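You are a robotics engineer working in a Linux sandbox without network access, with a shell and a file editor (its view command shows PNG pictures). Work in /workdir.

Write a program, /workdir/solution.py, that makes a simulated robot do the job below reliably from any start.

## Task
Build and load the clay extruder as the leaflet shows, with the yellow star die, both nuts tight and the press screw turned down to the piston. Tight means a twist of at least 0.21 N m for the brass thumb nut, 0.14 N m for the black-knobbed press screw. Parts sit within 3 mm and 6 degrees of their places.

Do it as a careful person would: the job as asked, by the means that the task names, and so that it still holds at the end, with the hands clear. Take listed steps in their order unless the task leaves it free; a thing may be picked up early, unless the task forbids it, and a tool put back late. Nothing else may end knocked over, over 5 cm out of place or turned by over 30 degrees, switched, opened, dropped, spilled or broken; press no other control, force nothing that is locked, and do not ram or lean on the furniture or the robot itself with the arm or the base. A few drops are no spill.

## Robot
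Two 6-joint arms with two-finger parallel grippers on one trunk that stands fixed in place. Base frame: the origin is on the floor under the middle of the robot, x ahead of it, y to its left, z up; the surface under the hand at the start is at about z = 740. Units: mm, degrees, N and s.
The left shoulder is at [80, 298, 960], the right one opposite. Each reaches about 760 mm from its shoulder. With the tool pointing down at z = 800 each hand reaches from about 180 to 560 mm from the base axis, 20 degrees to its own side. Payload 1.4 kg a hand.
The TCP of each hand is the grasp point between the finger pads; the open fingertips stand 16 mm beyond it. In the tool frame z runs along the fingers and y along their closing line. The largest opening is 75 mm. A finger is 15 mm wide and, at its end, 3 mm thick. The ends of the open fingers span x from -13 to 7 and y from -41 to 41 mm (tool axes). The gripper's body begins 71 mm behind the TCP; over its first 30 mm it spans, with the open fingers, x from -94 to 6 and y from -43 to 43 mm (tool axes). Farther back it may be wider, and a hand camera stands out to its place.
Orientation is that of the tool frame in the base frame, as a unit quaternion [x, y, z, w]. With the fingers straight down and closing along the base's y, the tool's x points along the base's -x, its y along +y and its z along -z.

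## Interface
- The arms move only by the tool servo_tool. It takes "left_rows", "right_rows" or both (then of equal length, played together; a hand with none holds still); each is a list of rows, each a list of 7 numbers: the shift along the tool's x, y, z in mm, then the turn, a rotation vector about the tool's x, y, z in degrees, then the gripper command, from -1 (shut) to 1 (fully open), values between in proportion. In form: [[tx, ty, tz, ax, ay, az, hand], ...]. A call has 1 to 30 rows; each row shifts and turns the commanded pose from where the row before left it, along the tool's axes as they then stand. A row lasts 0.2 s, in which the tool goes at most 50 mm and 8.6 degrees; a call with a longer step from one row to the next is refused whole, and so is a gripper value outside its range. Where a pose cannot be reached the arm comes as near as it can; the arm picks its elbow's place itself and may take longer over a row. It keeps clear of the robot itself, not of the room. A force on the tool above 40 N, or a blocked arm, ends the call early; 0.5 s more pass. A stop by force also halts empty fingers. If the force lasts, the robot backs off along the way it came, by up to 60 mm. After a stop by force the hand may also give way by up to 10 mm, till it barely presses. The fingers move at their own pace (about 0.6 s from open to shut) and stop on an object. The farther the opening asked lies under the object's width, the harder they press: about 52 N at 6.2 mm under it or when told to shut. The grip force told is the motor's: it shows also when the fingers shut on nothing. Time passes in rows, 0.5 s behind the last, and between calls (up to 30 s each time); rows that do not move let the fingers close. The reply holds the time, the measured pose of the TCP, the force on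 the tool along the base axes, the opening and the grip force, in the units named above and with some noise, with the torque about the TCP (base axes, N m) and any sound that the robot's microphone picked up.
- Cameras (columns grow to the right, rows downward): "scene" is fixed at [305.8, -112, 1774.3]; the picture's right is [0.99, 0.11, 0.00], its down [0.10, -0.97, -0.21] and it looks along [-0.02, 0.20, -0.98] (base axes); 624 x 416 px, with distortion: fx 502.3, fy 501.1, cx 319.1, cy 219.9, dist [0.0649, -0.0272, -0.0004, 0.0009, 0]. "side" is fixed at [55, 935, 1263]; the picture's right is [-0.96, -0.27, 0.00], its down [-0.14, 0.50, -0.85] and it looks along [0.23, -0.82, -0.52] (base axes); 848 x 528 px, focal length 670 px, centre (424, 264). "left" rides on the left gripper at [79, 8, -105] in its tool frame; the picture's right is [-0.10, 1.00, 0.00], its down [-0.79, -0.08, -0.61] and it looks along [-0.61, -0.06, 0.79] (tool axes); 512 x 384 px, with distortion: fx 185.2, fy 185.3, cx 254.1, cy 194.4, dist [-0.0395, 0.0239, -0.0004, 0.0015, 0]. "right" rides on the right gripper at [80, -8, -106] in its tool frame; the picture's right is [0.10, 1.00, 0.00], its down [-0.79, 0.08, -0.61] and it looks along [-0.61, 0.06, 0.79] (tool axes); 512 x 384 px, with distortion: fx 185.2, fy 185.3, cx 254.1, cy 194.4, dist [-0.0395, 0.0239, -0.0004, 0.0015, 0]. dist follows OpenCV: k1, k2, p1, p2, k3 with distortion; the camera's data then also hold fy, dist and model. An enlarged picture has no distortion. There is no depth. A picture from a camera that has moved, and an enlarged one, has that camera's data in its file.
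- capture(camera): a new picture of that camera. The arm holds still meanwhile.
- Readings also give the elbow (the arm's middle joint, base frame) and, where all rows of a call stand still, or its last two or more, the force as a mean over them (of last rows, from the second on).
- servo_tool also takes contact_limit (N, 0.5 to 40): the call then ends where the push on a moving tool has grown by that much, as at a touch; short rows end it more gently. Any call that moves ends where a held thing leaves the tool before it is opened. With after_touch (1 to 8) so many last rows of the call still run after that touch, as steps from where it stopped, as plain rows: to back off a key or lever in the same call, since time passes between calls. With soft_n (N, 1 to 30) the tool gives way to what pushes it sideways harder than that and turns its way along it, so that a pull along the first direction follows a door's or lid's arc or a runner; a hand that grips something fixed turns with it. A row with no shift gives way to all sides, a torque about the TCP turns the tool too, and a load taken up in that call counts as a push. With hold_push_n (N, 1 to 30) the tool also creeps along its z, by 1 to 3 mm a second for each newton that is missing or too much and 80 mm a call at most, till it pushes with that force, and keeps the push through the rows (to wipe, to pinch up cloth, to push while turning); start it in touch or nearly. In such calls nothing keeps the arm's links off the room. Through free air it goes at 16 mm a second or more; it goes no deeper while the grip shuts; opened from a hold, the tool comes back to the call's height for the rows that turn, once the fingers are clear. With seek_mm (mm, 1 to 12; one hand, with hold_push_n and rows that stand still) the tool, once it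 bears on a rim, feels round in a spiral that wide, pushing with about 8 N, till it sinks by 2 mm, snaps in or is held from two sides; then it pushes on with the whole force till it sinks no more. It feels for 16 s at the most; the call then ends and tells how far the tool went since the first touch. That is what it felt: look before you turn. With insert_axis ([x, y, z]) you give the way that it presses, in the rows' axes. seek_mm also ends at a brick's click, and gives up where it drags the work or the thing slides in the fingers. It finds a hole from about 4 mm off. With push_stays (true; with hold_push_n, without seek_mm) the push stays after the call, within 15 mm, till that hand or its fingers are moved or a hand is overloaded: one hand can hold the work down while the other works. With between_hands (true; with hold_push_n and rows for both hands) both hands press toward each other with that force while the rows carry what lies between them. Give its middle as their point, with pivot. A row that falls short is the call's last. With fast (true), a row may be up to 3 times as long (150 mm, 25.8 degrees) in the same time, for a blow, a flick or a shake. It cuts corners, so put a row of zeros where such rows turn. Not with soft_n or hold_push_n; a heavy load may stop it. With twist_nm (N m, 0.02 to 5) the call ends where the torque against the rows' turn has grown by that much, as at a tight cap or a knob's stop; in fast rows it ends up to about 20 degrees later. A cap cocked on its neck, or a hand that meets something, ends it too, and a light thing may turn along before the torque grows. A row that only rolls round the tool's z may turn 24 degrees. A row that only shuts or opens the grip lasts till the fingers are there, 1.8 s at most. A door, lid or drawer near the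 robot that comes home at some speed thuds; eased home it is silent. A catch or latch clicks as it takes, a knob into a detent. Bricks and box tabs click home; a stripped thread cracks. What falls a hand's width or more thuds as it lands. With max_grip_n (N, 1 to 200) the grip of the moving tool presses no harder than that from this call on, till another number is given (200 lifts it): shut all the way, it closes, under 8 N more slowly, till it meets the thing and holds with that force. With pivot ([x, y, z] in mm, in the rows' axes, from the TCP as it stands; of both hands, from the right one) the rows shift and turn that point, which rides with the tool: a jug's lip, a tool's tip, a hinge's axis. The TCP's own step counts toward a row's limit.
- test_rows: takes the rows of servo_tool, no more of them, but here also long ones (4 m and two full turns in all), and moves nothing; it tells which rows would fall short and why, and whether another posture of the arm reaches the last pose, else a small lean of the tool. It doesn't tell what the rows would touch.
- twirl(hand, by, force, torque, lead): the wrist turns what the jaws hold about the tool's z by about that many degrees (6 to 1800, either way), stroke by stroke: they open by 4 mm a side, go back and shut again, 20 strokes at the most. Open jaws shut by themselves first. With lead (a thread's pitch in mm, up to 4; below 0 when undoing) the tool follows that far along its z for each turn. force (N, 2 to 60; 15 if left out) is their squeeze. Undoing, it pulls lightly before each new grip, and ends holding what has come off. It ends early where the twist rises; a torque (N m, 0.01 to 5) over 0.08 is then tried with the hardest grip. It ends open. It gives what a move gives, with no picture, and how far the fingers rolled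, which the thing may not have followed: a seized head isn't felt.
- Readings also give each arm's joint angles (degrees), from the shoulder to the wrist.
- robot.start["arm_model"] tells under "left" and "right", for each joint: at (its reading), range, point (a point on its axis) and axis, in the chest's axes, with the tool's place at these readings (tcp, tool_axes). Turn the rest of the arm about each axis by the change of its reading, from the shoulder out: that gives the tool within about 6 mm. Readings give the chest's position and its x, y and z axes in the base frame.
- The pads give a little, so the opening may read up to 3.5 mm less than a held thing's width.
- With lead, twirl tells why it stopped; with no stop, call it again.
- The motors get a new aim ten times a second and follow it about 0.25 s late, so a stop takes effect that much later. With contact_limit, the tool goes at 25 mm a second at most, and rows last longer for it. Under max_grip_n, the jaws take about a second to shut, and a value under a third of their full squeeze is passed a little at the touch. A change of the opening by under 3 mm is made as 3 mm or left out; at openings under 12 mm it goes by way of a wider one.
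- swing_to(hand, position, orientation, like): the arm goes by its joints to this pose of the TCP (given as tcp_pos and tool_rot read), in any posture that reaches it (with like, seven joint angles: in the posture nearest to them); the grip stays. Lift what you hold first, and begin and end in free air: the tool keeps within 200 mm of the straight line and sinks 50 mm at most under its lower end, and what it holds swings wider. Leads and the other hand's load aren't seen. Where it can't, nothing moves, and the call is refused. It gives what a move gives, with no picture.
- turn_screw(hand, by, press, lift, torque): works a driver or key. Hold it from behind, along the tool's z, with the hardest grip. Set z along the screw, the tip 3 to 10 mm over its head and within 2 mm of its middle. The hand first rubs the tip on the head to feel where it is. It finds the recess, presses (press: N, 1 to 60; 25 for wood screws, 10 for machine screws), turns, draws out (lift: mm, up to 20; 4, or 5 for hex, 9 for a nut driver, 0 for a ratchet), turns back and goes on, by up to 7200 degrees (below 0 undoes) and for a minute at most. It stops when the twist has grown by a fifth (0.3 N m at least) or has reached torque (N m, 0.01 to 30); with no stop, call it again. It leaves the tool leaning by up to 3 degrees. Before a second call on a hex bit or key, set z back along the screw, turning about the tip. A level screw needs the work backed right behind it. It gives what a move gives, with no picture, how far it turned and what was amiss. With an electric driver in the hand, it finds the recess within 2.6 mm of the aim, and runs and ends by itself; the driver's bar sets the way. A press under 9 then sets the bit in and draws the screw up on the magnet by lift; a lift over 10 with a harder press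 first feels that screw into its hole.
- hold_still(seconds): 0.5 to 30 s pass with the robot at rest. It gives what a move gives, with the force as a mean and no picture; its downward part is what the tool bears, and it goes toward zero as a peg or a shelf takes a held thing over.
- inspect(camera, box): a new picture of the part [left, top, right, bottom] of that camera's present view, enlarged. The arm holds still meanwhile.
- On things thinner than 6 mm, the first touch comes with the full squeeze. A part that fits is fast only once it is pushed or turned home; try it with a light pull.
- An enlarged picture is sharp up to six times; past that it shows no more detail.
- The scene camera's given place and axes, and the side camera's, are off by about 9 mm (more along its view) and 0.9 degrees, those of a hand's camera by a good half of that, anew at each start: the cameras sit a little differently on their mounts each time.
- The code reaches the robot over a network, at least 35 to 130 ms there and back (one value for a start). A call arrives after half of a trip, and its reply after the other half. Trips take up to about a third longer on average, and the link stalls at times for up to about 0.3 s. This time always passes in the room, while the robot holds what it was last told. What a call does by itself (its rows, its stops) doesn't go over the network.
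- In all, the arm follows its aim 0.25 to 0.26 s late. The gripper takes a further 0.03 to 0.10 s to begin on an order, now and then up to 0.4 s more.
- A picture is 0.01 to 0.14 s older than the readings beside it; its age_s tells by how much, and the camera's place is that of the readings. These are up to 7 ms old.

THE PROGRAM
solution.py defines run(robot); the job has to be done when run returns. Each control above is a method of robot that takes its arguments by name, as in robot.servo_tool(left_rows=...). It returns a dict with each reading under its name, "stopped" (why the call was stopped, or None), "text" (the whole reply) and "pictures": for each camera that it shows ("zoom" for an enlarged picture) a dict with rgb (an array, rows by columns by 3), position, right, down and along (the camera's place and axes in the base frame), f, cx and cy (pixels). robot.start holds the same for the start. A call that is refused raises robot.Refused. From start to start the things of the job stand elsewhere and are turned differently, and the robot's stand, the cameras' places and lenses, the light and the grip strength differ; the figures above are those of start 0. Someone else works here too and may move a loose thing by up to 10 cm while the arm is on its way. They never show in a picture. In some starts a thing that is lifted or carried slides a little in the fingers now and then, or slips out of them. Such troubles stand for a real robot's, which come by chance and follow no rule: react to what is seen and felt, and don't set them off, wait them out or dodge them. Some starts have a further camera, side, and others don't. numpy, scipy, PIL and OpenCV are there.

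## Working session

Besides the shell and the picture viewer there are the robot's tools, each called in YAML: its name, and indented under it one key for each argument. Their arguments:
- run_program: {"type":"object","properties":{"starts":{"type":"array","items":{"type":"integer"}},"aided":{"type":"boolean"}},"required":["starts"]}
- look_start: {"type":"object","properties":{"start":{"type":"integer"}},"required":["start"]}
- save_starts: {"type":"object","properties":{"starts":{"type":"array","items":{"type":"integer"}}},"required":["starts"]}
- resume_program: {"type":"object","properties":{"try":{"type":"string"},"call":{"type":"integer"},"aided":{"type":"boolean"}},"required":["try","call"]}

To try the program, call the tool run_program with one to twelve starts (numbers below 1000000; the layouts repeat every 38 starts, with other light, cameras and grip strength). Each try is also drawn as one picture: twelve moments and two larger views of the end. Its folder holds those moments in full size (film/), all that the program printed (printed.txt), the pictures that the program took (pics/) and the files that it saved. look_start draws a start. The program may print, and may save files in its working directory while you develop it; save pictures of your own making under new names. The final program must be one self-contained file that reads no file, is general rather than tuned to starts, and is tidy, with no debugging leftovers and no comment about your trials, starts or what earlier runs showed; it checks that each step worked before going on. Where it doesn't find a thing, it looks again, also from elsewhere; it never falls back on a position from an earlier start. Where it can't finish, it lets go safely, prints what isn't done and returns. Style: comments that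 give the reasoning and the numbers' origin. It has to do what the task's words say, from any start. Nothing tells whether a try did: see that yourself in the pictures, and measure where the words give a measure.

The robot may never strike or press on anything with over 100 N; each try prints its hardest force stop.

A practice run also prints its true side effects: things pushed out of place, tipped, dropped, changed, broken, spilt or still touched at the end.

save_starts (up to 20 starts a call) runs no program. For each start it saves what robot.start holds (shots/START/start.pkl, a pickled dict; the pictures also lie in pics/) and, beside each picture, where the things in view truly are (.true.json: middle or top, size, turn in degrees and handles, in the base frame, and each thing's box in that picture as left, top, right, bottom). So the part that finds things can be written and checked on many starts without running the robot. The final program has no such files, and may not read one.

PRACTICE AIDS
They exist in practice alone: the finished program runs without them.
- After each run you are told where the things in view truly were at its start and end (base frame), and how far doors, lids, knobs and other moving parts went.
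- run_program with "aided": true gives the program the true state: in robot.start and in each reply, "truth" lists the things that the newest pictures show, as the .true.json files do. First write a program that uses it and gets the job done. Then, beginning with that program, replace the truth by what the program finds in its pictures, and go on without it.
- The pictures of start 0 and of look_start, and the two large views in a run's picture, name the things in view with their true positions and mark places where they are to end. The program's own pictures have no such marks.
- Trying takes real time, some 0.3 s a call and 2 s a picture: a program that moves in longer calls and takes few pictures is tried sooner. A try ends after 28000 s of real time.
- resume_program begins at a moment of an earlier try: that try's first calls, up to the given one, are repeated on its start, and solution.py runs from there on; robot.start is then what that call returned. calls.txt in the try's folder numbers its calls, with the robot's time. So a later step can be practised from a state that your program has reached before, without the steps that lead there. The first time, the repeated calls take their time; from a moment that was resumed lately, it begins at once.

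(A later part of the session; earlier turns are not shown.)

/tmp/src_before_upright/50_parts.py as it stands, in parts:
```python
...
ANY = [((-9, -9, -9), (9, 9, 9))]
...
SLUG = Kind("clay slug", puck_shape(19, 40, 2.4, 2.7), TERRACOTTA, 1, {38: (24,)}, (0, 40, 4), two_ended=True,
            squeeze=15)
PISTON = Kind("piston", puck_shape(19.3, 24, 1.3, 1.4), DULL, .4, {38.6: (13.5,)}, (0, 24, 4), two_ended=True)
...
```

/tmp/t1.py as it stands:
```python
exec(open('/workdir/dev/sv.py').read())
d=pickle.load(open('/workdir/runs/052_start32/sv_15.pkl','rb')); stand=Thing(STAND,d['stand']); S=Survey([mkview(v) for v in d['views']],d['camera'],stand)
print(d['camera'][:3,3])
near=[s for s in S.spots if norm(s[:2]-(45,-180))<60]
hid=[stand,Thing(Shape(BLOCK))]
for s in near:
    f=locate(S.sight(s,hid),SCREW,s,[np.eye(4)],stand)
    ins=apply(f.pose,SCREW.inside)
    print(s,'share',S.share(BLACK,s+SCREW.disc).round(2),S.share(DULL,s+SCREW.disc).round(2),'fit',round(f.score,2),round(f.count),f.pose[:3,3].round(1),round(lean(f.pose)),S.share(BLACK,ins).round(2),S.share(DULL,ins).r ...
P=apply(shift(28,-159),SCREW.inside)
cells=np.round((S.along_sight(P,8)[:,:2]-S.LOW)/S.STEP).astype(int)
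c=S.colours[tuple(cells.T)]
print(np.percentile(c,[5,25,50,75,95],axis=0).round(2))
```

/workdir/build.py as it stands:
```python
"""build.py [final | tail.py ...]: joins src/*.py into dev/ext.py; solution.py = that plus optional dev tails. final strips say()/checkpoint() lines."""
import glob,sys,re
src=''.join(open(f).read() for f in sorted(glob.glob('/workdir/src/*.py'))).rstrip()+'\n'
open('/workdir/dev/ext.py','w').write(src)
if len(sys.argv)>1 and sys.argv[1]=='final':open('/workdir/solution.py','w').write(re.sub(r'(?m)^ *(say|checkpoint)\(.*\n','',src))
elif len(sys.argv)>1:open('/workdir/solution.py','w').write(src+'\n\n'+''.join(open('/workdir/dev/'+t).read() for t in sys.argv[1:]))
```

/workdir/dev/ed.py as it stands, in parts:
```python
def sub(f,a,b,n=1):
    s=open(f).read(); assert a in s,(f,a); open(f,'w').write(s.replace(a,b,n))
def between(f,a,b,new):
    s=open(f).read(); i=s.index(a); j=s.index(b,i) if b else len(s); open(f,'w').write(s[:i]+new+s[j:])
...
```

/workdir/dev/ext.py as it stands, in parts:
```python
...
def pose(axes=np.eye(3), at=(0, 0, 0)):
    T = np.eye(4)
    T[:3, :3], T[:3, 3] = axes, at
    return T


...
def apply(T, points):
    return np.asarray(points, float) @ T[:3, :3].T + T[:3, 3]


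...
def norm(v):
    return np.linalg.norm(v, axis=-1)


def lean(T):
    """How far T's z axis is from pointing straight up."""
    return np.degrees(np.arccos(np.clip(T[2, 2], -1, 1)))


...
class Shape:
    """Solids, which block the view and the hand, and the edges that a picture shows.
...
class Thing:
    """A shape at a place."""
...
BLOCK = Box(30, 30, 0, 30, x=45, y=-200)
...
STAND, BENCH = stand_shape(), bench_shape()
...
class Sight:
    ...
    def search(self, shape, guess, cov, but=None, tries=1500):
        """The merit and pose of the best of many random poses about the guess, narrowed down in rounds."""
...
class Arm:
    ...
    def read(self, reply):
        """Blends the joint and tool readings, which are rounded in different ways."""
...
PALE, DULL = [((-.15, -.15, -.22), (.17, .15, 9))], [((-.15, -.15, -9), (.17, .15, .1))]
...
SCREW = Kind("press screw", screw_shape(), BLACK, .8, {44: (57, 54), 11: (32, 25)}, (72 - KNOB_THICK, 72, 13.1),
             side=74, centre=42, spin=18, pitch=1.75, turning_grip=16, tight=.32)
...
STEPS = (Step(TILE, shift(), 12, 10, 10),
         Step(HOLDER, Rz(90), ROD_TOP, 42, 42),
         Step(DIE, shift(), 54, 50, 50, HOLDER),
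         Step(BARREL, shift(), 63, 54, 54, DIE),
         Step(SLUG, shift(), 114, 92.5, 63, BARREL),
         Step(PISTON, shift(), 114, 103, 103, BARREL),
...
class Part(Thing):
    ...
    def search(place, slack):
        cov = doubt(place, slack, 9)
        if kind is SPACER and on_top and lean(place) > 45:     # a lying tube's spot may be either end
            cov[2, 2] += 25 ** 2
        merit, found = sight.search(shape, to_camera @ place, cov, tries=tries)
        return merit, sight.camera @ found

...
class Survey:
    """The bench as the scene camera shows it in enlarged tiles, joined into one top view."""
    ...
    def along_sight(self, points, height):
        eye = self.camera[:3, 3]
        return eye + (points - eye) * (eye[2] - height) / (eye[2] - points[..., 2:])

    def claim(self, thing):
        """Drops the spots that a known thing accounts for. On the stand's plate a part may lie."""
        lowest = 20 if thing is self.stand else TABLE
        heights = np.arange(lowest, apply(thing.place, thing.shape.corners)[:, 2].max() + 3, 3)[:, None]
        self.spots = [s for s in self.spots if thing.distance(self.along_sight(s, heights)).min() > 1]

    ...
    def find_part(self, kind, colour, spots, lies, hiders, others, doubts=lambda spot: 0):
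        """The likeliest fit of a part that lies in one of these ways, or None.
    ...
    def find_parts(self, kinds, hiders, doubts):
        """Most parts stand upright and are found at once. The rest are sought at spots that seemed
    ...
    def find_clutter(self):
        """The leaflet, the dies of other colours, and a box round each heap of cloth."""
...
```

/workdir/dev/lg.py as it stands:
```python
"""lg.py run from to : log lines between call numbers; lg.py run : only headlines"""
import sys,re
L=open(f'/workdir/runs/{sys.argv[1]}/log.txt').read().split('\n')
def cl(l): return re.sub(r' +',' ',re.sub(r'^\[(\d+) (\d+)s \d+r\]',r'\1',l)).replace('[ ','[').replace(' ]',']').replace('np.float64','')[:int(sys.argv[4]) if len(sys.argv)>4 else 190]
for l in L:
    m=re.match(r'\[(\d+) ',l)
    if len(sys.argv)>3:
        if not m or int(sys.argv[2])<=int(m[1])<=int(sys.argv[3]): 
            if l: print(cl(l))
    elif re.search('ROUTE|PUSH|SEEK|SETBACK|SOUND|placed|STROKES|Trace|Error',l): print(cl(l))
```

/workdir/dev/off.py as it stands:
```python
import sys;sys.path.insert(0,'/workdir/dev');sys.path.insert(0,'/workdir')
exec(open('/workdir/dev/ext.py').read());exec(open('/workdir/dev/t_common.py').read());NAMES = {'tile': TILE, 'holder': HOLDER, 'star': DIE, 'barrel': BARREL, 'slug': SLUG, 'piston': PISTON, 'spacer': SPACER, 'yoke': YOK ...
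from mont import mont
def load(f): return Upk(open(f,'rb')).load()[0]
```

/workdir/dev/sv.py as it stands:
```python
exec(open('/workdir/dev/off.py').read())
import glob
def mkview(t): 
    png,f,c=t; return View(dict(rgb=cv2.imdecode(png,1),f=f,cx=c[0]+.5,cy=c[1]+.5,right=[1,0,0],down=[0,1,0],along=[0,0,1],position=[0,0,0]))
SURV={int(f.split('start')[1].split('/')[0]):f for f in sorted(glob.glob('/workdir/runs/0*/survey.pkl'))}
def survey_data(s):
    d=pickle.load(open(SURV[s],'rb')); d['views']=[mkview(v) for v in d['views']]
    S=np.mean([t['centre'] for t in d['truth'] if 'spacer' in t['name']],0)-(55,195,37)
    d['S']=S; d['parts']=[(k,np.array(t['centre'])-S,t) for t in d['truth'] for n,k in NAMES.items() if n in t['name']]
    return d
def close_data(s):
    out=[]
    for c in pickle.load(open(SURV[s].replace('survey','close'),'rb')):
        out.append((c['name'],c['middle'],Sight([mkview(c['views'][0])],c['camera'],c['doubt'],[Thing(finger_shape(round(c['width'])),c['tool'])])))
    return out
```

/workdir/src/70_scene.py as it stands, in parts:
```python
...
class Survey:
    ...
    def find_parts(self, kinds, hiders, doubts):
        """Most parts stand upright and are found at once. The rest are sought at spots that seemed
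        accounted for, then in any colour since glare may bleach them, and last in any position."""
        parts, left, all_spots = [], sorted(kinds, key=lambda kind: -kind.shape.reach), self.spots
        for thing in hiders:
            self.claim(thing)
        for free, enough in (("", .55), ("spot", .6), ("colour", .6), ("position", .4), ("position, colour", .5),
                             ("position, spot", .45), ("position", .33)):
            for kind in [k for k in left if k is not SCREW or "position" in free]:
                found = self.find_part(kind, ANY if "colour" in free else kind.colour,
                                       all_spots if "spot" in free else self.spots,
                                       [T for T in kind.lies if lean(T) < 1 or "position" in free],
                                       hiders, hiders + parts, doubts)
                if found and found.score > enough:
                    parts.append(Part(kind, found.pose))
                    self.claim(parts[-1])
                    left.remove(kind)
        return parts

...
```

run_program:
  starts: [70,68]
  aided: true

```text
start 70: the program ran to its end; ended at 147 s after 105 calls; force stops 0; side effects: none; picture: runs/054_start70/film.png
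truly, at the start (base frame, mm): white catch tile middle [343.0, 255.0, 758.0], turned -90.0 degrees; silver die holder middle [482.0, 543.0, 758.0], turned -102.0 degrees; yellow star die middle [379.0, 92.0, 758.0], turned -73.0 degrees; aluminium barrel middle [410.0, 341.0, 782.0], turned 165.0 degrees; terracotta clay slug middle [480.0, 415.0, 772.0], turned 141.0 degrees; black piston middle [395.0, 531.0, 764.0], turned 145.0 degrees; steel spacer tube middle [538.0, 330.0, 789.0], turned -90.0 degrees; steel spacer tube middle [538.0, 400.0, 789.0], turned -90.0 degrees; red yoke middle [423.0, -45.0, 759.0], turned -90.0 degrees; brass thumb nut middle [305.0, -91.0, 759.0], turned -29.0 degrees; brass thumb nut middle [367.0, -121.0, 759.0], turned 43.0 degrees; black-knobbed press screw middle [511.0, 11.0, 788.0], turned 43.0 degrees; green strip die middle [338.0, 15.0, 758.0], turned -90.0 degrees; blue coil die middle [338.0, 175.0, 758.0], turned -90.0 degrees; extruder parts board middle [438.0, 170.0, 761.0], turned -90.0 degrees; red extruder stand middle [483.0, 170.0, 827.0], turned -90.0 degrees
truly, at the end (base frame, mm): white catch tile middle [343.0, 255.0, 758.0], turned -90.0 degrees; silver die holder middle [482.0, 543.0, 758.0], turned -102.0 degrees; yellow star die middle [379.0, 92.0, 758.0], turned -73.0 degrees; aluminium barrel middle [410.0, 341.0, 782.0], turned 165.0 degrees; terracotta clay slug middle [322.0, 446.0, 772.0], turned -174.0 degrees; black piston middle [395.0, 531.0, 764.0], turned 145.0 degrees; steel spacer tube middle [538.0, 330.0, 789.0], turned -90.0 degrees; steel spacer tube middle [538.0, 400.0, 789.0], turned -90.0 degrees; red yoke middle [423.0, -45.0, 759.0], turned -90.0 degrees; brass thumb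 nut middle [305.0, -91.0, 759.0], turned -29.0 degrees; brass thumb nut middle [367.0, -121.0, 759.0], turned 43.0 degrees; black-knobbed press screw middle [511.0, 11.0, 788.0], turned 43.0 degrees; blue coil die middle [338.0, 175.0, 758.0], turned -90.0 degrees; extruder parts board middle [438.0, 170.0, 761.0], turned -90.0 degrees; red extruder stand middle [483.0, 170.0, 827.0], turned -90.0 degrees; green strip die middle [338.0, 15.0, 758.0], turned -90.0 degrees
clay slug moved [-160.  275.    0.] [0.1, 0.0]
CRASH

start 68: the program ran to its end; ended at 169 s after 109 calls; force stops 0; side effects: none; picture: runs/054_start68/film.png
truly, at the start (base frame, mm): white catch tile middle [407.0, 183.0, 758.0], turned -149.0 degrees; silver die holder middle [385.0, 369.0, 758.0], turned -11.0 degrees; yellow star die middle [438.0, -6.0, 758.0], turned -121.0 degrees; aluminium barrel middle [493.0, 235.0, 782.0], turned -90.0 degrees; terracotta clay slug middle [360.0, 286.0, 772.0], turned 106.0 degrees; black piston middle [456.0, 492.0, 752.0], turned 119.0 degrees; steel spacer tube middle [588.0, 230.0, 789.0], turned -90.0 degrees; steel spacer tube middle [588.0, 300.0, 789.0], turned -90.0 degrees; red yoke middle [473.0, -145.0, 759.0], turned -90.0 degrees; brass thumb nut middle [451.0, -247.0, 759.0], turned -178.0 degrees; brass thumb nut middle [349.0, -257.0, 759.0], turned 25.0 degrees; black-knobbed press screw middle [640.0, -56.0, 760.0], turned 54.0 degrees; green strip die middle [388.0, -85.0, 758.0], turned -90.0 degrees; blue coil die middle [388.0, 75.0, 758.0], turned -90.0 degrees; extruder parts board middle [488.0, 70.0, 761.0], turned -90.0 degrees; red extruder stand middle [533.0, 70.0, 827.0], turned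 -90.0 degrees
truly, at the end (base frame, mm): white catch tile middle [407.0, 183.0, 758.0], turned -149.0 degrees; silver die holder middle [385.0, 369.0, 758.0], turned -11.0 degrees; yellow star die middle [438.0, -6.0, 758.0], turned -121.0 degrees; aluminium barrel middle [493.0, 235.0, 782.0], turned -90.0 degrees; terracotta clay slug middle [372.0, -4.0, 772.0], turned 61.0 degrees; black piston middle [456.0, 492.0, 752.0], turned 119.0 degrees; steel spacer tube middle [588.0, 230.0, 789.0], turned -90.0 degrees; steel spacer tube middle [588.0, 300.0, 789.0], turned -90.0 degrees; red yoke middle [473.0, -145.0, 759.0], turned -90.0 degrees; brass thumb nut middle [451.0, -247.0, 759.0], turned -178.0 degrees; brass thumb nut middle [349.0, -257.0, 759.0], turned 25.0 degrees; black-knobbed press screw middle [386.0, -175.0, 767.0], turned 9.0 degrees
clay slug moved [-160.  -75.    0.] [0.1, 0.0]
press screw moved [-169. -269.    4.] [0.1, 0.0]
Not done: white tile, die holder, yellow star die, barrel, clay slug, piston, spacer, spacer, yoke, thumb nut, thumb nut, press screw
```

```bash
cd /workdir; tail -25 runs/054_start70/log.txt | cut -c1-220; grep -n "gripped" runs/054_start*/log.txt; grep -n SURVEY runs/054_start70/log.txt | cut -c1-900
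```

```text
[84 115s 117r]   cam miss [ 0.46 -0.27 -0.31 -0.07 -0.21 -0.08]
[87 118s 119r]     drift [ 0.   -0.37  0.51 -0.04 -0.05 -0.13]
[87 118s 120r]   cam miss [ 0.62 -0.42  0.14  0.09  0.14 -0.02]
[87 118s 120r] CHECKPOINT prepared
[87 118s 120r] ROUTE clay slug left 0.06 38 [-0.   0.  39.7  0.  -0.   0. ] [-160.   275.    39.7] False
[89 122s 123r]     drift [ 0.35 -0.2   0.46 -0.12  0.05 -0.04]
[89 122s 123r]   measure clay slug 0.45 103.2 [ 0.11 -1.02  0.01] 0.18
[89 122s 125r]   askew 0.45 103.9 [ 0.   -0.99  0.22] 0.3
[90 125s 127r]     settled 0 [ 1.04 -1.7   0.17  0.1   0.01 -0.3 ]
[92 128s 129r]     settled 0 [-0.12  0.13 -1.23  0.09  0.37  0.03]
[93 130s 133r]   gripped 38 36.9 [ 0.18  0.05  1.23  0.11  0.36 -0.03]
[98 137s 141r]     drift [ 0.01 -0.6  -0.32 -0.06  0.03  0.04]
[98 137s 141r]   hand 36.9 0.69 0.69 [-0.68 -0.68 -0.   -0.16 -0.06  0.  ] choice 0 [0.69, 0.69] foot [-0.73 -0.56 -0.  ]
[105 147s 154r] Traceback (most recent call last):
  File "solution.py", line 2757, in run
    try: _run(robot)
         ~~~~^^^^^^^
  File "solution.py", line 2642, in run
    job.prepare()
    ~~~~~~~~~~~^^
  File "solution.py", line 2766, in prep
    part = next(p for p in self.loose if p.kind is kind)
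StopIteration

[105 147s 154r] END
runs/054_start68/log.txt:29:[70 100s 98r]   gripped 38 36.8 [ 0.64 -0.41  0.21 -0.08 -0.2   0.16]
runs/054_start68/log.txt:35:[95 143s 150r]   gripped 44 42.6 [-0.87 -0.32  1.35 -0.36  0.1   0.32]
runs/054_start70/log.txt:48:[93 130s 133r]   gripped 38 36.9 [ 0.18  0.05  1.23  0.11  0.36 -0.03]
3:[15 9s 37r] SURVEY [('die holder', array([ -2., 373.,   0.]), 0), ('barrel', array([-74., 172.,   0.]), 0), ('spacer', array([ 54., 230.,   0.]), 1), ('spacer', array([ 54., 160.,   0.]), 1), ('white tile', array([-140.,   86.,    0.]), 0), ('clay slug', array([ -4., 245.,   0.]), 1), ('yellow star die', array([-145., -155.,    0.]), 1), ('piston', array([-89., 361.,   0.]), 0), ('yoke', array([ -60., -215.,    0.]), 1), ('thumb nut', array([-178., -261.,    0.]), 0), ('thumb nut', array([-116., -291.,    0.]), 0)] 3
```

```bash
cd /workdir; grep -h "gripped 38.6" runs/052_start*/log.txt | cut -d' ' -f6-9 | head -5; python3 build.py t_common.py t_run.py; python3 dev/tsv2.py -v runs/054_start70/sv_15.pkl | cut -c1-250 | tail -12; sed -i 's/052_start32/054_start70/' /tmp/t1.py; python3 /tmp/t1.py
```

```text
gripped 38.6 37.2 [
gripped 38.6 37.1 [-0.03
gripped 38.6 38.2 [-0.8
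gripped 38.6 37.7 [
gripped 38.6 37.8 [-0.28
    thumb nut 19 1 None
    yoke 42 9 (np.float64(0.29), 222, array([ -60., -274.,    5.]), 0)
    thumb nut 42 1 None
    thumb nut 42 1 None
    yoke 19 9 (np.float64(0.78), 222, array([ -60., -215.,    5.]), 1)
    thumb nut 15 1 (np.float64(0.94), 89, array([-178., -261.,   10.]), 0)
    thumb nut 14 1 (np.float64(0.91), 91, array([-116., -291.,   10.]), 0)
    press screw 13 19 None
    press screw 13 19 (np.float64(0.47), 168, array([-105.,  -77.,    7.]), 178)
    press screw 42 19 None
    press screw 13 19 None
054_start70/sv_15.pkl 11 DIFF [] holder:0.84/159 barrel:0.80/111 spacer:0.77/53 spacer:0.76/51 tile:0.72/40 slug:0.61/38 die:0.69/38 piston:0.65/42 yoke:0.78/116 nut:0.94/61 nut:0.91/60
[-221.53 -255.38 1033.69]
[  16.5 -174.     8. ] share 0.08 0.12 fit 0.15 96 [   5.9 -172.6    0. ] 0 0.14 0.28
[  37.5 -208.5    8. ] share 0.0 0.0 fit 0.31 96 [  19.2 -210.     0. ] 1 0.0 0.0
[  43.5 -153.     8. ] share 0.33 0.96 fit 0.52 96 [  27.7 -158.1    0. ] 1 0.26 1.0
[  51. -198.    8.] share 0.0 0.0 fit 0.23 97 [  24.5 -211.8    0. ] 1 0.0 0.0
[  54. -162.    8.] share 0.33 0.71 fit 0.54 96 [  28.2 -158.7   -0. ] 0 0.26 1.0
[[-0.   -0.04 -0.67]
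 [ 0.01 -0.03 -0.48]
 [ 0.02 -0.02 -0.36]
 [ 0.03 -0.01 -0.23]
 [ 0.03  0.    0.03]]
```

View /tmp/sv.png

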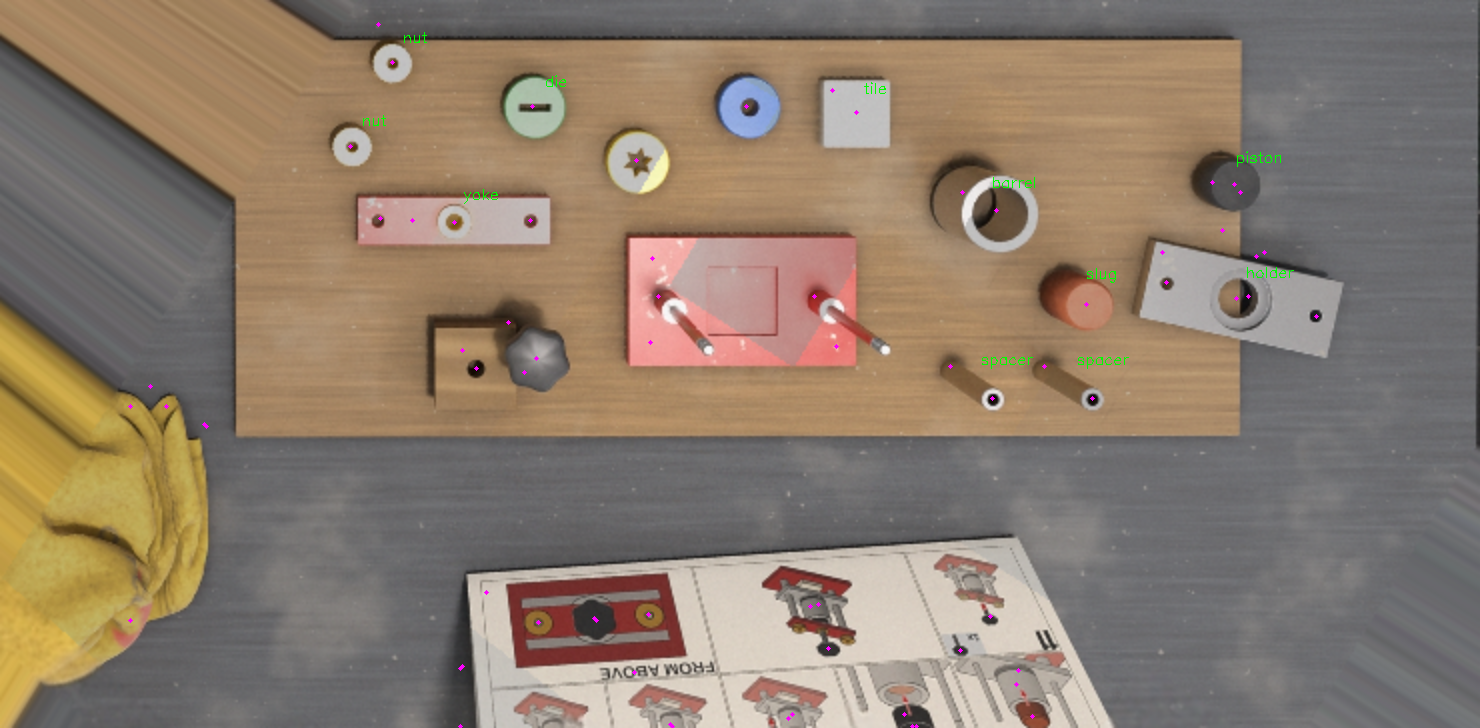

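```bash
cd /workdir; cat > /tmp/t2.py <<'E'
exec(open('/workdir/dev/sv.py').read())
for f in sys.argv[1:]:
    d=pickle.load(open(f,'rb')); stand=Thing(STAND,d['stand']); S=Survey([mkview(v) for v in d['views']],d['camera'],stand)
    for c in S.find_clutter(): S.claim(c)
    spots=list(S.spots)
    n=f.split('_')[-1][:-4]; line=re.search(r'\[%s [^\]]*\] SURVEY.*'%n,open(os.path.dirname(f)+'/log.txt').read()).group(0)
    hid=[stand,Thing(Shape(BLOCK))]
    found=S.find_parts([st.kind for st in STEPS if st.kind is not SCREW],hid,lambda s:0)
    scr=[np.array(b.split(','),float) for a,b,c in re.findall(r"\('([^']*)', array\(\[([^\]]*)\]\), (\d+)",line) if 'screw' in a]
    out=[]
    for s in spots:
        r=S.find_part(SCREW,DULL,[s],[np.eye(4)],hid,hid+found)
        if r and r.score>.35:
            h=S.along_sight(apply(r.pose,SCREW.head),12); nearest=min(found,key=lambda p:norm((p.middle-h)[:2]))
            out.append((round(float(r.score),2),round(r.count),r.pose[:2,3].round(),nearest.kind.name,round(norm((nearest.middle-h)[:2]))))
    print(f.split('runs/')[-1],scr,sorted(out,key=lambda o:-o[0])[:2],flush=True)
E
(python3 /tmp/t2.py runs/054_start70/sv_15.pkl runs/0{46,52}_start*/sv_15.pkl > /tmp/o1.txt &  python3 /tmp/t2.py runs/0{47,50}_start*/sv_15.pkl > /tmp/o2.txt; wait); cat /tmp/o1.txt /tmp/o2.txt | sed 's/array//g' | cut -c1-190
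```

```text
054_start70/sv_15.pkl [] [(0.54, 96, ([  28., -159.]), 'yoke', 120), (0.52, 96, ([  28., -158.]), 'yoke', 120)]
046_start43/sv_15.pkl [([  76., -169.,    4.])] []
046_start52/sv_15.pkl [([ 122., -194.,    9.])] []
046_start76/sv_15.pkl [([ 118., -158.,   -8.])] []
046_start77/sv_15.pkl [([109., -59., -11.])] []
046_start79/sv_15.pkl [([   5., -127.,    5.])] []
046_start80/sv_15.pkl [([135., -86.,  -8.])] [(0.42, 58, ([217.,  72.]), 'yellow star die', 121), (0.37, 103, ([198., -68.]), 'yellow star die', 191)]
046_start82/sv_15.pkl [([  69., -164.,    4.])] []
046_start83/sv_15.pkl [([  99., -177.,    4.])] []
046_start85/sv_15.pkl [([  89., -166.,    4.])] []
046_start87/sv_15.pkl [([69., 32.,  4.])] []
046_start90/sv_15.pkl [([ 129., -194.,   -7.])] []
046_start92/sv_15.pkl [([ -87., -166.,    5.])] []
052_start204/sv_15.pkl [([ 130., -192.,   -7.])] [(0.38, 99, ([-150., -161.]), 'yellow star die', 1)]
052_start28/sv_15.pkl [([  85., -171.,    5.])] []
052_start29/sv_15.pkl [([133., -55.,  -8.])] []
052_start30/sv_15.pkl [([  65., -105.,    4.])] []
052_start31/sv_15.pkl [([136., -99.,  -8.])] []
052_start32/sv_15.pkl [([-32., 379.,   3.])] [(0.55, 139, ([  28., -158.]), 'yoke', 120), (0.55, 138, ([  28., -159.]), 'yoke', 120)]
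052_start33/sv_15.pkl [([  95., -210.,    3.])] []
052_start34/sv_15.pkl [([  12., -151.,    5.])] [(0.35, 101, ([ 62., 340.]), 'piston', 2)]
052_start35/sv_15.pkl [([   3., -141.,    5.])] []
052_start36/sv_15.pkl [([  56., -103.,    4.])] []
052_start37/sv_15.pkl [([  92., -183.,    4.])] [(0.37, 98, ([-46., 166.]), 'barrel', 10), (0.37, 98, ([-46., 166.]), 'barrel', 10)]
052_start97/sv_15.pkl [([ 102., -183.,    5.])] []
047_start120/sv_15.pkl [([  70., -162.,    4.])] []
047_start125/sv_15.pkl [([69., 30.,  5.])] [(0.39, 101, ([-58., 370.]), 'die holder', 1), (0.38, 103, ([-57., 369.]), 'die holder', 1)]
047_start128/sv_15.pkl [([ 131., -192.,   -7.])] []
047_start129/sv_15.pkl [([  12., -104.,    5.])] []
047_start20/sv_15.pkl [([ 130., -119.,  -12.])] []
047_start21/sv_15.pkl [([ 102., -183.,    6.])] [(0.39, 96, ([ 279., -141.]), 'yoke', 344)]
047_start22/sv_15.pkl [([ 133., -166.,   -7.])] [(0.65, 156, ([ 133., -166.]), 'yellow star die', 87)]
047_start23/sv_15.pkl [([  66., -159.,    5.])] []
047_start24/sv_15.pkl [([ -64., -208.,    4.])] []
047_start25/sv_15.pkl [([ 66., -49.,   6.])] []
047_start26/sv_15.pkl [([ -15., -189.,    4.])] [(0.35, 102, ([-45., 165.]), 'barrel', 14)]
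047_start27/sv_15.pkl [([  64., -126.,    4.])] [(0.35, 100, ([-44., 161.]), 'barrel', 4)]
050_start121/sv_15.pkl [([  94., -177.,    5.])] [(0.35, 101, ([ 81., 328.]), 'piston', 1)]
050_start129/sv_15.pkl [([  12., -104.,    5.])] []
050_start163/sv_15.pkl [([68., 30.,  6.])] []
050_start166/sv_15.pkl [([ 131., -193.,   -7.])] []
050_start23/sv_15.pkl [([  66., -159.,    5.])] []
050_start25/sv_15.pkl [([ 66., -49.,   7.])] []
050_start58/sv_15.pkl [([ 129., -120.,   -8.])] []
050_start59/sv_15.pkl [([ 102., -183.,    5.])] [(0.5, 35, ([ 247., -201.]), 'yoke', 307), (0.49, 35, ([ 246., -202.]), 'yoke', 307)]
050_start60/sv_15.pkl [([ 133., -166.,   -7.])] [(0.62, 160, ([ 133., -166.]), 'yellow star die', 87)]
050_start62/sv_15.pkl [([ -64., -207.,    4.])] []
050_start64/sv_15.pkl [([ -14., -187.,    4.])] []
050_start65/sv_15.pkl [([  65., -120.,    6.])] []
```

```bash
cd /workdir; python3 - <<'E'
exec(open('/workdir/dev/ed.py').read())
between('70_scene.py','''                             ("position, spot", .45), ("position", .33)):''','''                                       [T for T in kind.lies if lean(T) < 1''','''                             ("spot", .45), ("position", .33)):
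            # The screw comes after the piston, which would pass for its knob. Upright, it is as glossy.
            for kind in [k for k in left if k is not SCREW or enough < .55]:
                colour = DULL if kind is SCREW and "position" not in free else kind.colour
                found = self.find_part(kind, ANY if "colour" in free else colour,
                                       all_spots if "spot" in free else self.spots,
''')
sub('50_parts.py','squeeze=15)','squeeze=30)')
E
sed -n 160,184p src/70_scene.py; cat dev/ed.py
```

```text
    def find_parts(self, kinds, hiders, doubts):
        """Most parts stand upright and are found at once. The rest are sought at spots that seemed
        accounted for, then in any colour since glare may bleach them, and last in any position."""
        parts, left, all_spots = [], sorted(kinds, key=lambda kind: -kind.shape.reach), self.spots
        for thing in hiders:
            self.claim(thing)
        for free, enough in (("", .55), ("spot", .6), ("colour", .6), ("position", .4), ("position, colour", .5),
                             ("spot", .45), ("position", .33)):
            # The screw comes after the piston, which would pass for its knob. Upright, it is as glossy.
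            for kind in [k for k in left if k is not SCREW or enough < .55]:
                colour = DULL if kind is SCREW and "position" not in free else kind.colour
                found = self.find_part(kind, ANY if "colour" in free else colour,
                                       all_spots if "spot" in free else self.spots,
                                       [T for T in kind.lies if lean(T) < 1 or "position" in free],
                                       hiders, hiders + parts, doubts)
                if found and found.score > enough:
                    parts.append(Part(kind, found.pose))
                    self.claim(parts[-1])
                    left.remove(kind)
        return parts

    def find_pale_dies(self, hiders):
        """Dies that are left over when the parts have been found; glare has hidden their colour."""
        dies = []
        while (found := self.find_part(DIE, ANY, self.spots, [np.eye(4)], hiders, hiders + dies)) and found.score > .6:
def sub(f,a,b,n=1):
    s=open(f).read(); assert a in s,(f,a); open(f,'w').write(s.replace(a,b,n))
def between(f,a,b,new):
    s=open(f).read(); i=s.index(a); j=s.index(b,i) if b else len(s); open(f,'w').write(s[:i]+new+s[j:])
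import os; os.chdir('/workdir/src')
```

```bash
cd /workdir; python3 build.py t_common.py t_run.py; python3 dev/tsv2.py runs/054_start70/sv_15.pkl runs/052_start32/sv_15.pkl| cut -c1-250;  grep -h SETBACK runs/05{0,2}_start*/log.txt | sed 's/.*SETBACK//' | cut -c1-70 | sort | uniq -c | sort -rn; python3 dev/lg.py 052_start97 | cut -c1-170
```

```text
054_start70/sv_15.pkl 12 DIFF [('press screw', array([  28., -159.,   -0.]))] holder:0.84/159 barrel:0.80/111 spacer:0.77/53 spacer:0.76/51 tile:0.72/40 slug:0.61/38 die:0.69/38 piston:0.65/42 yoke:0.78/116 nut:0.94/61 nut:0.91/60 screw:0.54/28
052_start32/sv_15.pkl 12 DIFF [('press screw', array([  28., -159.,    0.]))] holder:0.86/164 yoke:0.85/137 barrel:0.71/87 spacer:0.82/58 spacer:0.81/56 tile:0.83/49 slug:0.65/42 die:0.72/42 piston:0.64/38 nut:0.83/54 nut:0.83/53 screw:0.55/41
     13  no hand gets at the press screw
      6  the clay slug is not where it was
      3  the press screw is not where it was
      3  the press screw is not to be seen
      2  the thumb nut does not catch its thread
      2  the press screw does not catch its thread
      2  the left arm was stopped: stopped in row 4 (left hand): the held thin
      2  the fingers missed the clay slug
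      2  the barrel is not where it was
      1  this die is not the yellow one
      1  the yellow star die is not where it was
      1  the thumb nut does not get tight
      1  the right hand is caught
      1  the right arm was stopped: stopped in row 6 (right hand): the held th
      1  the left hand is caught
      1  the left arm was stopped: stopped in row 6 (left hand): the held thin
      1  the left arm was stopped: stopped in row 3 (left hand): the held thin
      1  the fingers missed the press screw
      1  the die holder is not where it was
      1  no hand gets at the clay slug
      1  a pose is out of reach
69 PUSH press screw [74.72 -161.97 14.46] [27.74 -172.8 56.95 -130.36] 47.87 -1.48
95 ROUTE white tile left 6.66 50 [-5. 0. 21.25 0. -30. 0.] [-5. 0. 31.25] True
138 placed white tile 54.0 0.66 151.2 [0.03 0.18 0.17 -0.16 -0.18 -0.2]
144 ROUTE die holder left 17.53 58 [-55.07 0. 17.76 0. -45. 0.] [0.17 54.4 73.82] True
185 placed die holder 70.7 0.71 412.8 [-0.1 0.02 0.33 0.17 0.22 179.85]
190 ROUTE yellow star die left 5.87 46 [-5. 0. 22.95 0. -30. 0.] [-4.29 1.06 72.38] True
236 placed yellow star die 50.3 0.71 152.0 [0.18 -0.01 0.05 0.08 -0.43 -14.74]
241 ROUTE barrel left 2.5 55 [-6.09 0. 51.29 0. -37.5 0.] [-4.88 1.63 105.73] True
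243 SETBACK the barrel is not where it was
261 ROUTE barrel left 2.5 55 [-6.09 0. 51.29 0. -37.5 0.] [-4.88 1.63 105.73] True
298 placed barrel 68.0 0.73 368.8 [-0.16 0.75 -0.18 0.05 0.41 0.28]
303 ROUTE clay slug left 5.31 38 [-5. 0. 40.75 0. -30. 0.] [-4.69 2.09 133.13] True
340 placed clay slug 50.2 0.58 61.6 [0.81 0.21 -0.63 -0.86 -0.38 -30.56]
343 ROUTE piston left 5.08 38.6 [-5. 0. 30.25 0. -30. 0.] [-3.03 3.91 133.96] True
377 placed piston 51.4 0.58 154.4 [-0.43 0.89 0.32 0.08 -0.44 -29.59]
380 ROUTE spacer left 2.58 15.6 [-5. 0. 64.75 0. -30. 0.] [-3.92 58.9 118.45] True
416 placed spacer 28.3 0.53 174.0 [0.27 -0.28 1.1 -0.58 -0.58 -30.23]
421 ROUTE spacer left 3.98 15.6 [-7.07 0. 63.56 0. -45. 0.] [-5.73 -52.78 118.12] True
452 placed spacer 29.2 0.51 178.0 [-0.54 -0.06 1.3 -0.69 -0.51 -29.92]
457 ROUTE yoke right 9.79 36 [-27.07 0. 17.56 0. -45. 0.] [0.54 -27.04 145.82] True
491 placed yoke 48.4 0.68 365.2 [2.4 0.11 -0.19 -0.47 -0.46 -0.27]
494 ROUTE thumb nut left 2.11 29 [-6.09 0. 21.29 0. -37.5 0.] [-5.18 60.1 168.09] True
521 SETBACK the thumb nut does not catch its thread
535 SETBACK the thumb nut does not catch its thread
558 ROUTE thumb nut left 1.48 29 [-5. 0. 21.75 0. -30. 0.] [-4.59 56.73 168.22] True
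587 placed thumb nut 41.3 0.73 191.6 [0.34 -0.45 -0.59 -0.07 0.42 -10.12]
588 STROKES left 9.08 [-7.93 0. 19.57 0. -52.5 0.] 30
751 ROUTE thumb nut right 1.37 29 [-5. 0. 21.75 0. -30. 0.] [-2.45 -59.35 168.36] True
781 placed thumb nut 41.3 0.67 191.6 [0.82 0.16 -0.51 -0.29 0.04 20.15]
782 STROKES right 6.0 [-6.09 0. 21.29 0. -37.5 0.] 90
917 ROUTE press screw right 1.69 44 [-9.91 0. 64.18 -0. -97.5 -0.] [-129.64 -274.89 38.5] False
944 ROUTE press screw right 2.69 44 [-7.07 0. 72.56 0. -45. 0.] [-5.54 -2.31 211.02] True
946 ROUTE press screw right 3.67 44 [-7.93 0. 71.57 0. -52.5 0.] [-6.15 -2.91 210.04] True
984 SETBACK the press screw does not catch its thread
1008 SETBACK the press screw does not catch its thread
1031 ROUTE press screw right 4.19 44 [-7.93 0. 71.57 0. -52.5 0.] [-3.35 -7.95 209.23] True
1070 placed press screw 55.2 0.58 326.0 [-0.31 -0.38 -0.45 -0.14 0.35 16.73]
1071 STROKES left 7.08 [-7.93 0. 71.57 0. -52.5 0.] 30
```

```bash
cd /workdir; python3 dev/lg.py 052_start97 494 590 190 | grep -v "change\|drift\|SURVEY\|TEXT" | head -70; echo; python3 dev/lg.py 052_start97 946 1072 190 | grep -v "change\|drift\|SURVEY\|TEXT\|settled" | head -80
```

```text
494 ROUTE thumb nut left 2.11 29 [-6.09 0. 21.29 0. -37.5 0.] [-5.18 60.1 168.09] True
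497 measure thumb nut 0.66 95.8 [1.37 -1.79 0.26] 0.77
502 settled 4 [-0.16 -0.72 2.46 0.13 0.46 0.21]
507 settled 3 [1.54 -0.09 -0.56 0.17 -0.25 -0.01]
508 gripped 29 28.7 [-0.88 -0.14 1.37 -0.12 -0.25 0.11]
513 hand 28.7 0.76 0.77 [-4.31 0.03 1.65 0.21 0.41 -0.21] choice 0 [0.76, 0.77] foot [-4.15 -0.08 1.6]
515 stand 0.63 827.5 [-0.62 2.07 0.94 0.19 0.44 -0.07]
515 seat [-0.48 2.18 0.87 0.16 0.39 -0.05] off [0. 0.]
517 settled 2 [0.55 -0.01 -0.54 0.22 -0.63 0.23]
518 press [0. 0. -6.5] [0 0 0] foot [0.08 2.19 -3.1] turn [-0.1 -0. -0.11] [-0.9 1.2 0.8]
519 centred [2.18 0.85 148.68]
521 pull [-0. 0. 148.] [0.18 0.96 158.17] 9.86
521 SETBACK the thumb nut does not catch its thread
524 hand 28.7 0.76 0.77 [-4.3 0.01 1.64 0.2 0.35 -0.19] choice 0 [0.76, 0.77] foot [-0.01 -0.01 -0.01]
526 stand 0.63 828.3 [-0.95 1.1 1.13 0.1 0.38 -0.12]
526 seat [-0.87 1.25 1.06 0.08 0.33 -0.14] off [0. 0.]
528 settled 2 [1.55 0.33 0.51 0.12 -0.32 0.14]
529 press [0. 0. -6.5] [0 0 0] foot [1.62 0.28 -2.89] turn [0.3 0.6 0.12] [-0.3 0.6 0.9]
530 press [-2.5 -0.17 -1.] [-0.3 0. -2.5] foot [1.23 0.61 -2.27] turn [0.25 0.52 0.08] [5. -1.7 0.7]
531 press [-2.5 -0.37 -1.] [-0.8 0. -2.5] foot [-1.46 -0.01 -2.34] turn [0.19 0.21 -0.15] [3.2 -1. 1.3]
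532 press [3.12 1.34 -1.] [0.77 0. -2.5] foot [-4.65 1.54 -7.78] turn [-0.82 -1.92 -0.19] [-5.3 2.5 0.6]
533 centred [-4.51 1.96 143.1]
535 pull [-0. 0. 143.29] [-2.63 2.87 149.35] 5.99
535 SETBACK the thumb nut does not catch its thread
537 PUT AWAY thumb nut -0.39 [-10. 275. 0. 0. 0. 0.]
539 hand 28.6 0.77 0.77 [-4.13 0.01 1.6 0.1 -0.41 -0.1] choice 0 [0.77, 0.77] foot [-0.13 0.04 0.06]
558 scene stand 0.73 1988.8 [-0.38 -0.14 0.02 0.02 0.06 -0.09]
558 ROUTE thumb nut left 1.48 29 [-5. 0. 21.75 0. -30. 0.] [-4.59 56.73 168.22] True
560 measure thumb nut 0.69 91.8 [1.79 0.3 0.11] 0.26
562 settled 1 [-0.28 0.35 1.21 -0.06 0.01 -0.02]
568 settled 4 [1.29 0.36 -0.89 -0.04 -0.34 0.1]
569 gripped 29 28.6 [-0.69 0.34 1.41 -0.02 -0.34 -0.11]
574 hand 28.6 0.75 0.75 [0.25 0.57 -0.09 -0.03 0.17 0.01] choice 0 [0.75, 0.75] foot [0.32 0.58 -0.11]
576 stand 0.68 858.4 [-2.19 0.82 0.34 0.11 0.65 -0.39]
576 seat [-2.17 0.78 0.32 0.08 0.61 -0.28] off [0. 0.]
577 settled 1 [-0.84 0.45 -0.72 -0.18 0.22 -0.1]
578 press [0. 0. -6.5] [0 0 0] foot [0.26 1.32 -5.79] turn [-0.14 0.15 -0.33] [3.8 -2.2 1.5]
579 centred [0.79 -0.03 145.53]
581 pull [-0. 0. 145.31] [1.79 0.05 146.16] 0.41
587 stand 0.67 596.7 [0.04 1.42 1.46 0.11 0.3 -0.01]
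587 placed thumb nut 41.3 0.73 191.6 [0.34 -0.45 -0.59 -0.07 0.42 -10.12]
588 STROKES left 9.08 [-7.93 0. 19.57 0. -52.5 0.] 30
590 STROKE seen 0.7 [-0.44 -0.82 144.76 -0.14 0.01 -10.13] 145.43

946 measure press screw 0.49 171.0 [-4.81 -1.85 -9.74] 76.08
946 askew 0.51 170.1 [-4.71 -1.53 -9.28] 76.75
946 ROUTE press screw right 3.67 44 [-7.93 0. 71.57 0. -52.5 0.] [-6.15 -2.91 210.04] True
948 measure press screw 0.52 171.0 [-0.09 -0.44 -0.15] 76.04
955 gripped 44 43.0 [0.37 -0.54 0.77 -0.03 0.12 0.05]
960 hand 43.0 0.42 0.53 [0.28 0.08 -2.83 1.65 -1.31 1.43] choice 1 [0.42, 0.53] foot [-0.89 -0.1 -1.64]
962 hand 43.0 0.42 0.52 [-1.54 0.43 0.78 1.84 0.31 1.42] choice 0 [0.42, 0.52, 0.45] foot [-1.26 0.12 0.49]
964 stand 0.79 358.8 [0.41 1.08 1.32 0. -0.03 -0.48]
964 seat [0.41 1.08 1.32 0. -0.03 -0.48] off [0.02 0.03]
968 hand 43.0 0.43 0.45 [-1.69 1.16 1.11 6.15 0.47 4.68] choice 0 [0.43, 0.45] foot [0.03 -0.05 0.12]
970 stand 0.73 376.8 [-0.02 1.19 1.1 0. 0.03 -0.6]
970 seat [-0.02 1.19 1.1 0. 0.03 -0.6] off [0.03 0.08]
974 press [0. 0. -6.5] [0 0 0] foot [0.32 0.42 -2.45] turn [-0.33 0.67 0.02] [0. 1.2 1.2]
975 press [-2.5 -0.25 -1.] [-0.3 0. -2.5] foot [0.18 -0.23 -0.45] turn [-0.54 0.52 -0.18] [0.9 1.2 0.9]
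976 press [-2.5 0.14 -1.] [-0.8 0. -2.5] foot [0.29 2.02 -0.33] turn [-0.59 0.43 -0.38] [1.3 0.9 1.5]
977 press [-2.5 -1.21 -1.] [-1.3 0. -2.5] foot [0.53 1. -0.07] turn [-0.59 0.49 -0.23] [1.4 2.1 1.6]
978 press [-2.5 -0.6 -1.] [-1.8 0. -2.5] foot [0.08 0.14 -0.08] turn [-0.57 0.36 -0.2] [0.4 0.4 1.]
979 press [3.12 1.25 -1.] [1.74 0. -2.5] foot [1.9 -0.53 -1.1] turn [0.18 -0.1 0.15] [-3.3 -2.9 0.7]
980 press [-3.75 1.65 -1.] [-1.38 0. -2.5] foot [-3.49 0.06 -0.01] turn [-0.1 0.51 0.13] [3.2 1.1 3.1]
981 press [4. -1.37 -1.] [1.15 0. -2.5] foot [0.96 0.9 -6.1] turn [0.13 -0.79 -0.3] [-4.1 -3.2 -0.1]
982 centred [0.61 1.54 138.17]
984 pull [0. 0. 136.9] [-1.64 -1.34 142.14] 4.36
984 SETBACK the press screw does not catch its thread
988 hand 42.5 0.54 0.48 [-0.44 1.57 0.87 10.18 -1.51 7.39] choice 0 [0.54, 0.48] foot [-0.41 -0.9 1.41]
990 stand 0.8 326.8 [-0.07 1.44 0.71 0.03 0.07 -0.51]
990 seat [-0.07 1.44 0.71 0.03 0.07 -0.51] off [0.02 0.04]
993 hand 42.5 0.46 0.49 [0.3 2.38 0.24 16.1 -0.11 11.9] choice 0 [0.46, 0.49] foot [2.18 -0.06 -2.15]
995 stand 0.71 388.6 [-1.35 2.52 1.39 0. 0.21 -0.5]
995 seat [-1.35 2.52 1.39 0. 0.21 -0.5] off [0.07 0.07]
1001 press [0. 0. -6.5] [0 0 0] foot [4.78 -1.62 -0.62] turn [-0.48 1.02 -0.04] [-0.1 -0.6 1.9]
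1002 press [-2.5 0.97 -1.] [-0.3 0. -2.5] foot [1.3 -1.25 -0.36] turn [-0.13 0.66 0.17] [2.5 1.3 1.9]
1003 press [-2.5 0.75 -1.] [-0.45 0. -2.5] foot [0.96 -1.04 -0.63] turn [0.02 0.65 0.11] [1.7 1.2 1.4]
1004 press [-2.5 0.62 -1.] [-0.95 0. -2.5] foot [0.76 -1.07 -0.7] turn [0.02 0.61 0.15] [0.9 0.7 1.6]
1005 press [-2.5 0.64 -1.] [-1.45 0. -2.5] foot [-3.84 -0.31 -4.14] turn [0.51 -0.17 0.1] [5.3 2.9 0.5]
1006 centred [-3.43 -4.16 137.47]
1008 pull [-0. 0. 138.85] [-1.35 -2.31 144.12] 6.59
1008 SETBACK the press screw does not catch its thread
1010 PUT AWAY press screw -3.39 [-184.24 -273.54 3.37 53.91 49.19 81.05]
1012 hand 42.4 0.58 0.61 [-0.01 1.61 0.96 10.4 -3.81 7.66] choice 0 [0.58, 0.61] foot [-3.85 -0.18 4.24]
1031 scene stand 0.75 1626.7 [-1.29 -0.31 0.06 0. 0.02 -0.65]
1031 ROUTE press screw right 4.19 44 [-7.93 0. 71.57 0. -52.5 0.] [-3.35 -7.95 209.23] True
1033 measure press screw 0.48 162.6 [-1.03 1. 0.6] 74.08
1033 askew 0.55 160.9 [-0.96 1.85 -1.13] 77.28
1040 gripped 44 42.2 [0.78 0.79 0.66 0.14 0.42 0.17]
1045 hand 42.2 0.55 0.56 [-0.53 -0.05 -0.28 1.84 1.02 1.87] choice 0 [0.55, 0.56] foot [0.34 0.09 -1.23]
1047 stand 0.66 329.6 [-2.71 1.11 2.19 -0.08 0.12 -0.43]
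1047 seat [-2.71 1.11 2.19 -0.08 0.12 -0.43] off [0.02 0.25]
1054 hand 42.2 0.56 0.57 [-0.63 0.2 -0.14 3.14 1.19 3.] choice 0 [0.56, 0.57] foot [0.06 0.2 -0.02]
1056 stand 0.66 305.8 [-1.23 0.85 1.92 -0.12 -0.14 -0.45]
1056 seat [-1.31 0.64 1.94 -0.14 -0.13 -0.4] off [0.06 0.22]
1060 press [0. 0. -6.5] [0 0 0] foot [1.34 1.88 -5.99] turn [-0.49 0.13 -0.26] [3.5 0. 2.6]
1061 centred [0.33 1.97 137.12]
1063 pull [0. -0. 137.02] [1.88 -0.19 137.43] 0.58
1070 stand 0.78 310.4 [-1.61 1.89 1.28 0.01 0.07 -0.35]
1070 placed press screw 55.2 0.58 326.0 [-0.31 -0.38 -0.45 -0.14 0.35 16.73]
1071 STROKES left 7.08 [-7.93 0. 71.57 0. -52.5 0.] 30
```

```bash
cd /workdir; cat /tmp/tt.py | head -40; python3 - <<'E'
import glob,re
for d in sorted(glob.glob('runs/052_start*')):
    L=open(d+'/log.txt').read().split('\n'); out=[]; cur=[]
    for l in L:
        if ' tight ' in l:
            a=l.split('tight')[1].split(); cur.append((float(a[0]),float(a[1]),float(a[2])))
        elif cur and 'drift' not in l and 'TEXT' not in l:
            out.append(cur); cur=[]
    print(d[5:],' | '.join(f"{len(c)}:"+' '.join(f'{t:.2f}'[1:] if t>=0 else f'{t:.2f}' for t,_,_ in c[-5:]) for c in out))
E
```

```text
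import re,glob,numpy as np
np.set_printoptions(precision=2,suppress=True,linewidth=200)
drops=[];rows=[];W={'n':[],'s':[]}
for f in sorted(glob.glob('runs/04[067]_start*/log.txt')+glob.glob('runs/050_start*/log.txt')):
    seq=[]
    for l in open(f):
        m=re.search(r'tight (\S+) (\S+) (\S+) \[.*\] \[\s*(\S+)\s+(\S+)\s+(\S+?)\s*\]',l)
        e=re.search(r' end \[.*?\] (\S+) (\S+) (True|False)',l)
        if e: W['n' if float(e[2])<37 else 's'].append(float(e[2]))
        if m: seq.append([float(m[k]) for k in (1,2,3,6)])
        elif seq and 'TEXT' not in l:
            s=np.array(seq); seq=[]
            drops+=list(s[:-1,0]-s[1:,0]); rows.append((f[5:18],s))
drops=np.array(drops); print(len(drops),[(t,int((drops>t).sum())) for t in (.1,.15,.2,.25)])
for k in W: print(k,np.percentile(W[k],[0,.2,1,50,99,99.8,100]))
for kind in 'ns':
    R=[(n,s) for n,s in rows if (s[-1,2]<37)==(kind=='n') and len(s)>2]
    print(kind,len(R),'est last3',np.percentile([s[-3:,0] for n,s in R],[5,50,95],axis=0).T.ravel(),'\n  ft last3',np.percentile([s[-3:,3] for n,s in R],[5,50,95],axis=0).T.ravel(), 'width',np.percentile([s[-1,2] for n,s in R],[0,50,100]))
    for n,s in sorted(R,key=lambda r:r[1][-2,0])[:7]: print('   ',n,len(s),s[-5:,0],s[-5:,3],s[-5:,1],s[-1,2])
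052_start204 37:.46 .45 .42 .45 .52 | 16:.39 .39 .42 .47 .46 | 11:.25 .15 .20 .38 .37
052_start28 14:.34 .40 .42 .44 .51 | 17:.31 .46 .32 .43 .58 | 17:.19 .29 .18 .38 .36
052_start29 25:.38 .41 .45 .47 .46 | 18:.44 .40 .42 .45 .51 | 13:.23 .32 .28 .33 .48
052_start30 
052_start31 23:.46 .46 .44 .47 .50 | 16:.41 .40 .44 .46 .47 | 13:.11 .15 .26 .22 .43
052_start32 13:.44 .47 .43 .49 .49 | 18:.43 .46 .42 .48 .50
052_start33 16:.37 .39 .44 .46 .47 | 16:.41 .42 .43 .45 .48 | 10:.29 .32 .27 .33 .33
052_start34 4:.22 .40 .51 .55 | 14:.34 .42 .41 .47 .46 | 4:.23 .27 .32 .33
052_start35 19:.43 .40 .42 .46 .46 | 19:.42 .39 .39 .46 .47 | 15:.21 .17 .21 .39 .55
052_start36 29:.40 .44 .44 .46 .47 | 17:.44 .42 .41 .47 .51 | 15:.30 .30 .31 .33 .38
052_start37 22:.38 .39 .41 .44 .48 | 26:.41 .42 .44 .46 .50 | 14:.29 .28 .28 .35 .32
052_start97 44:.37 .38 .42 .45 .52 | 23:.42 .46 .45 .43 .52 | 15:-0.03 .13 .10 .38 .46
```

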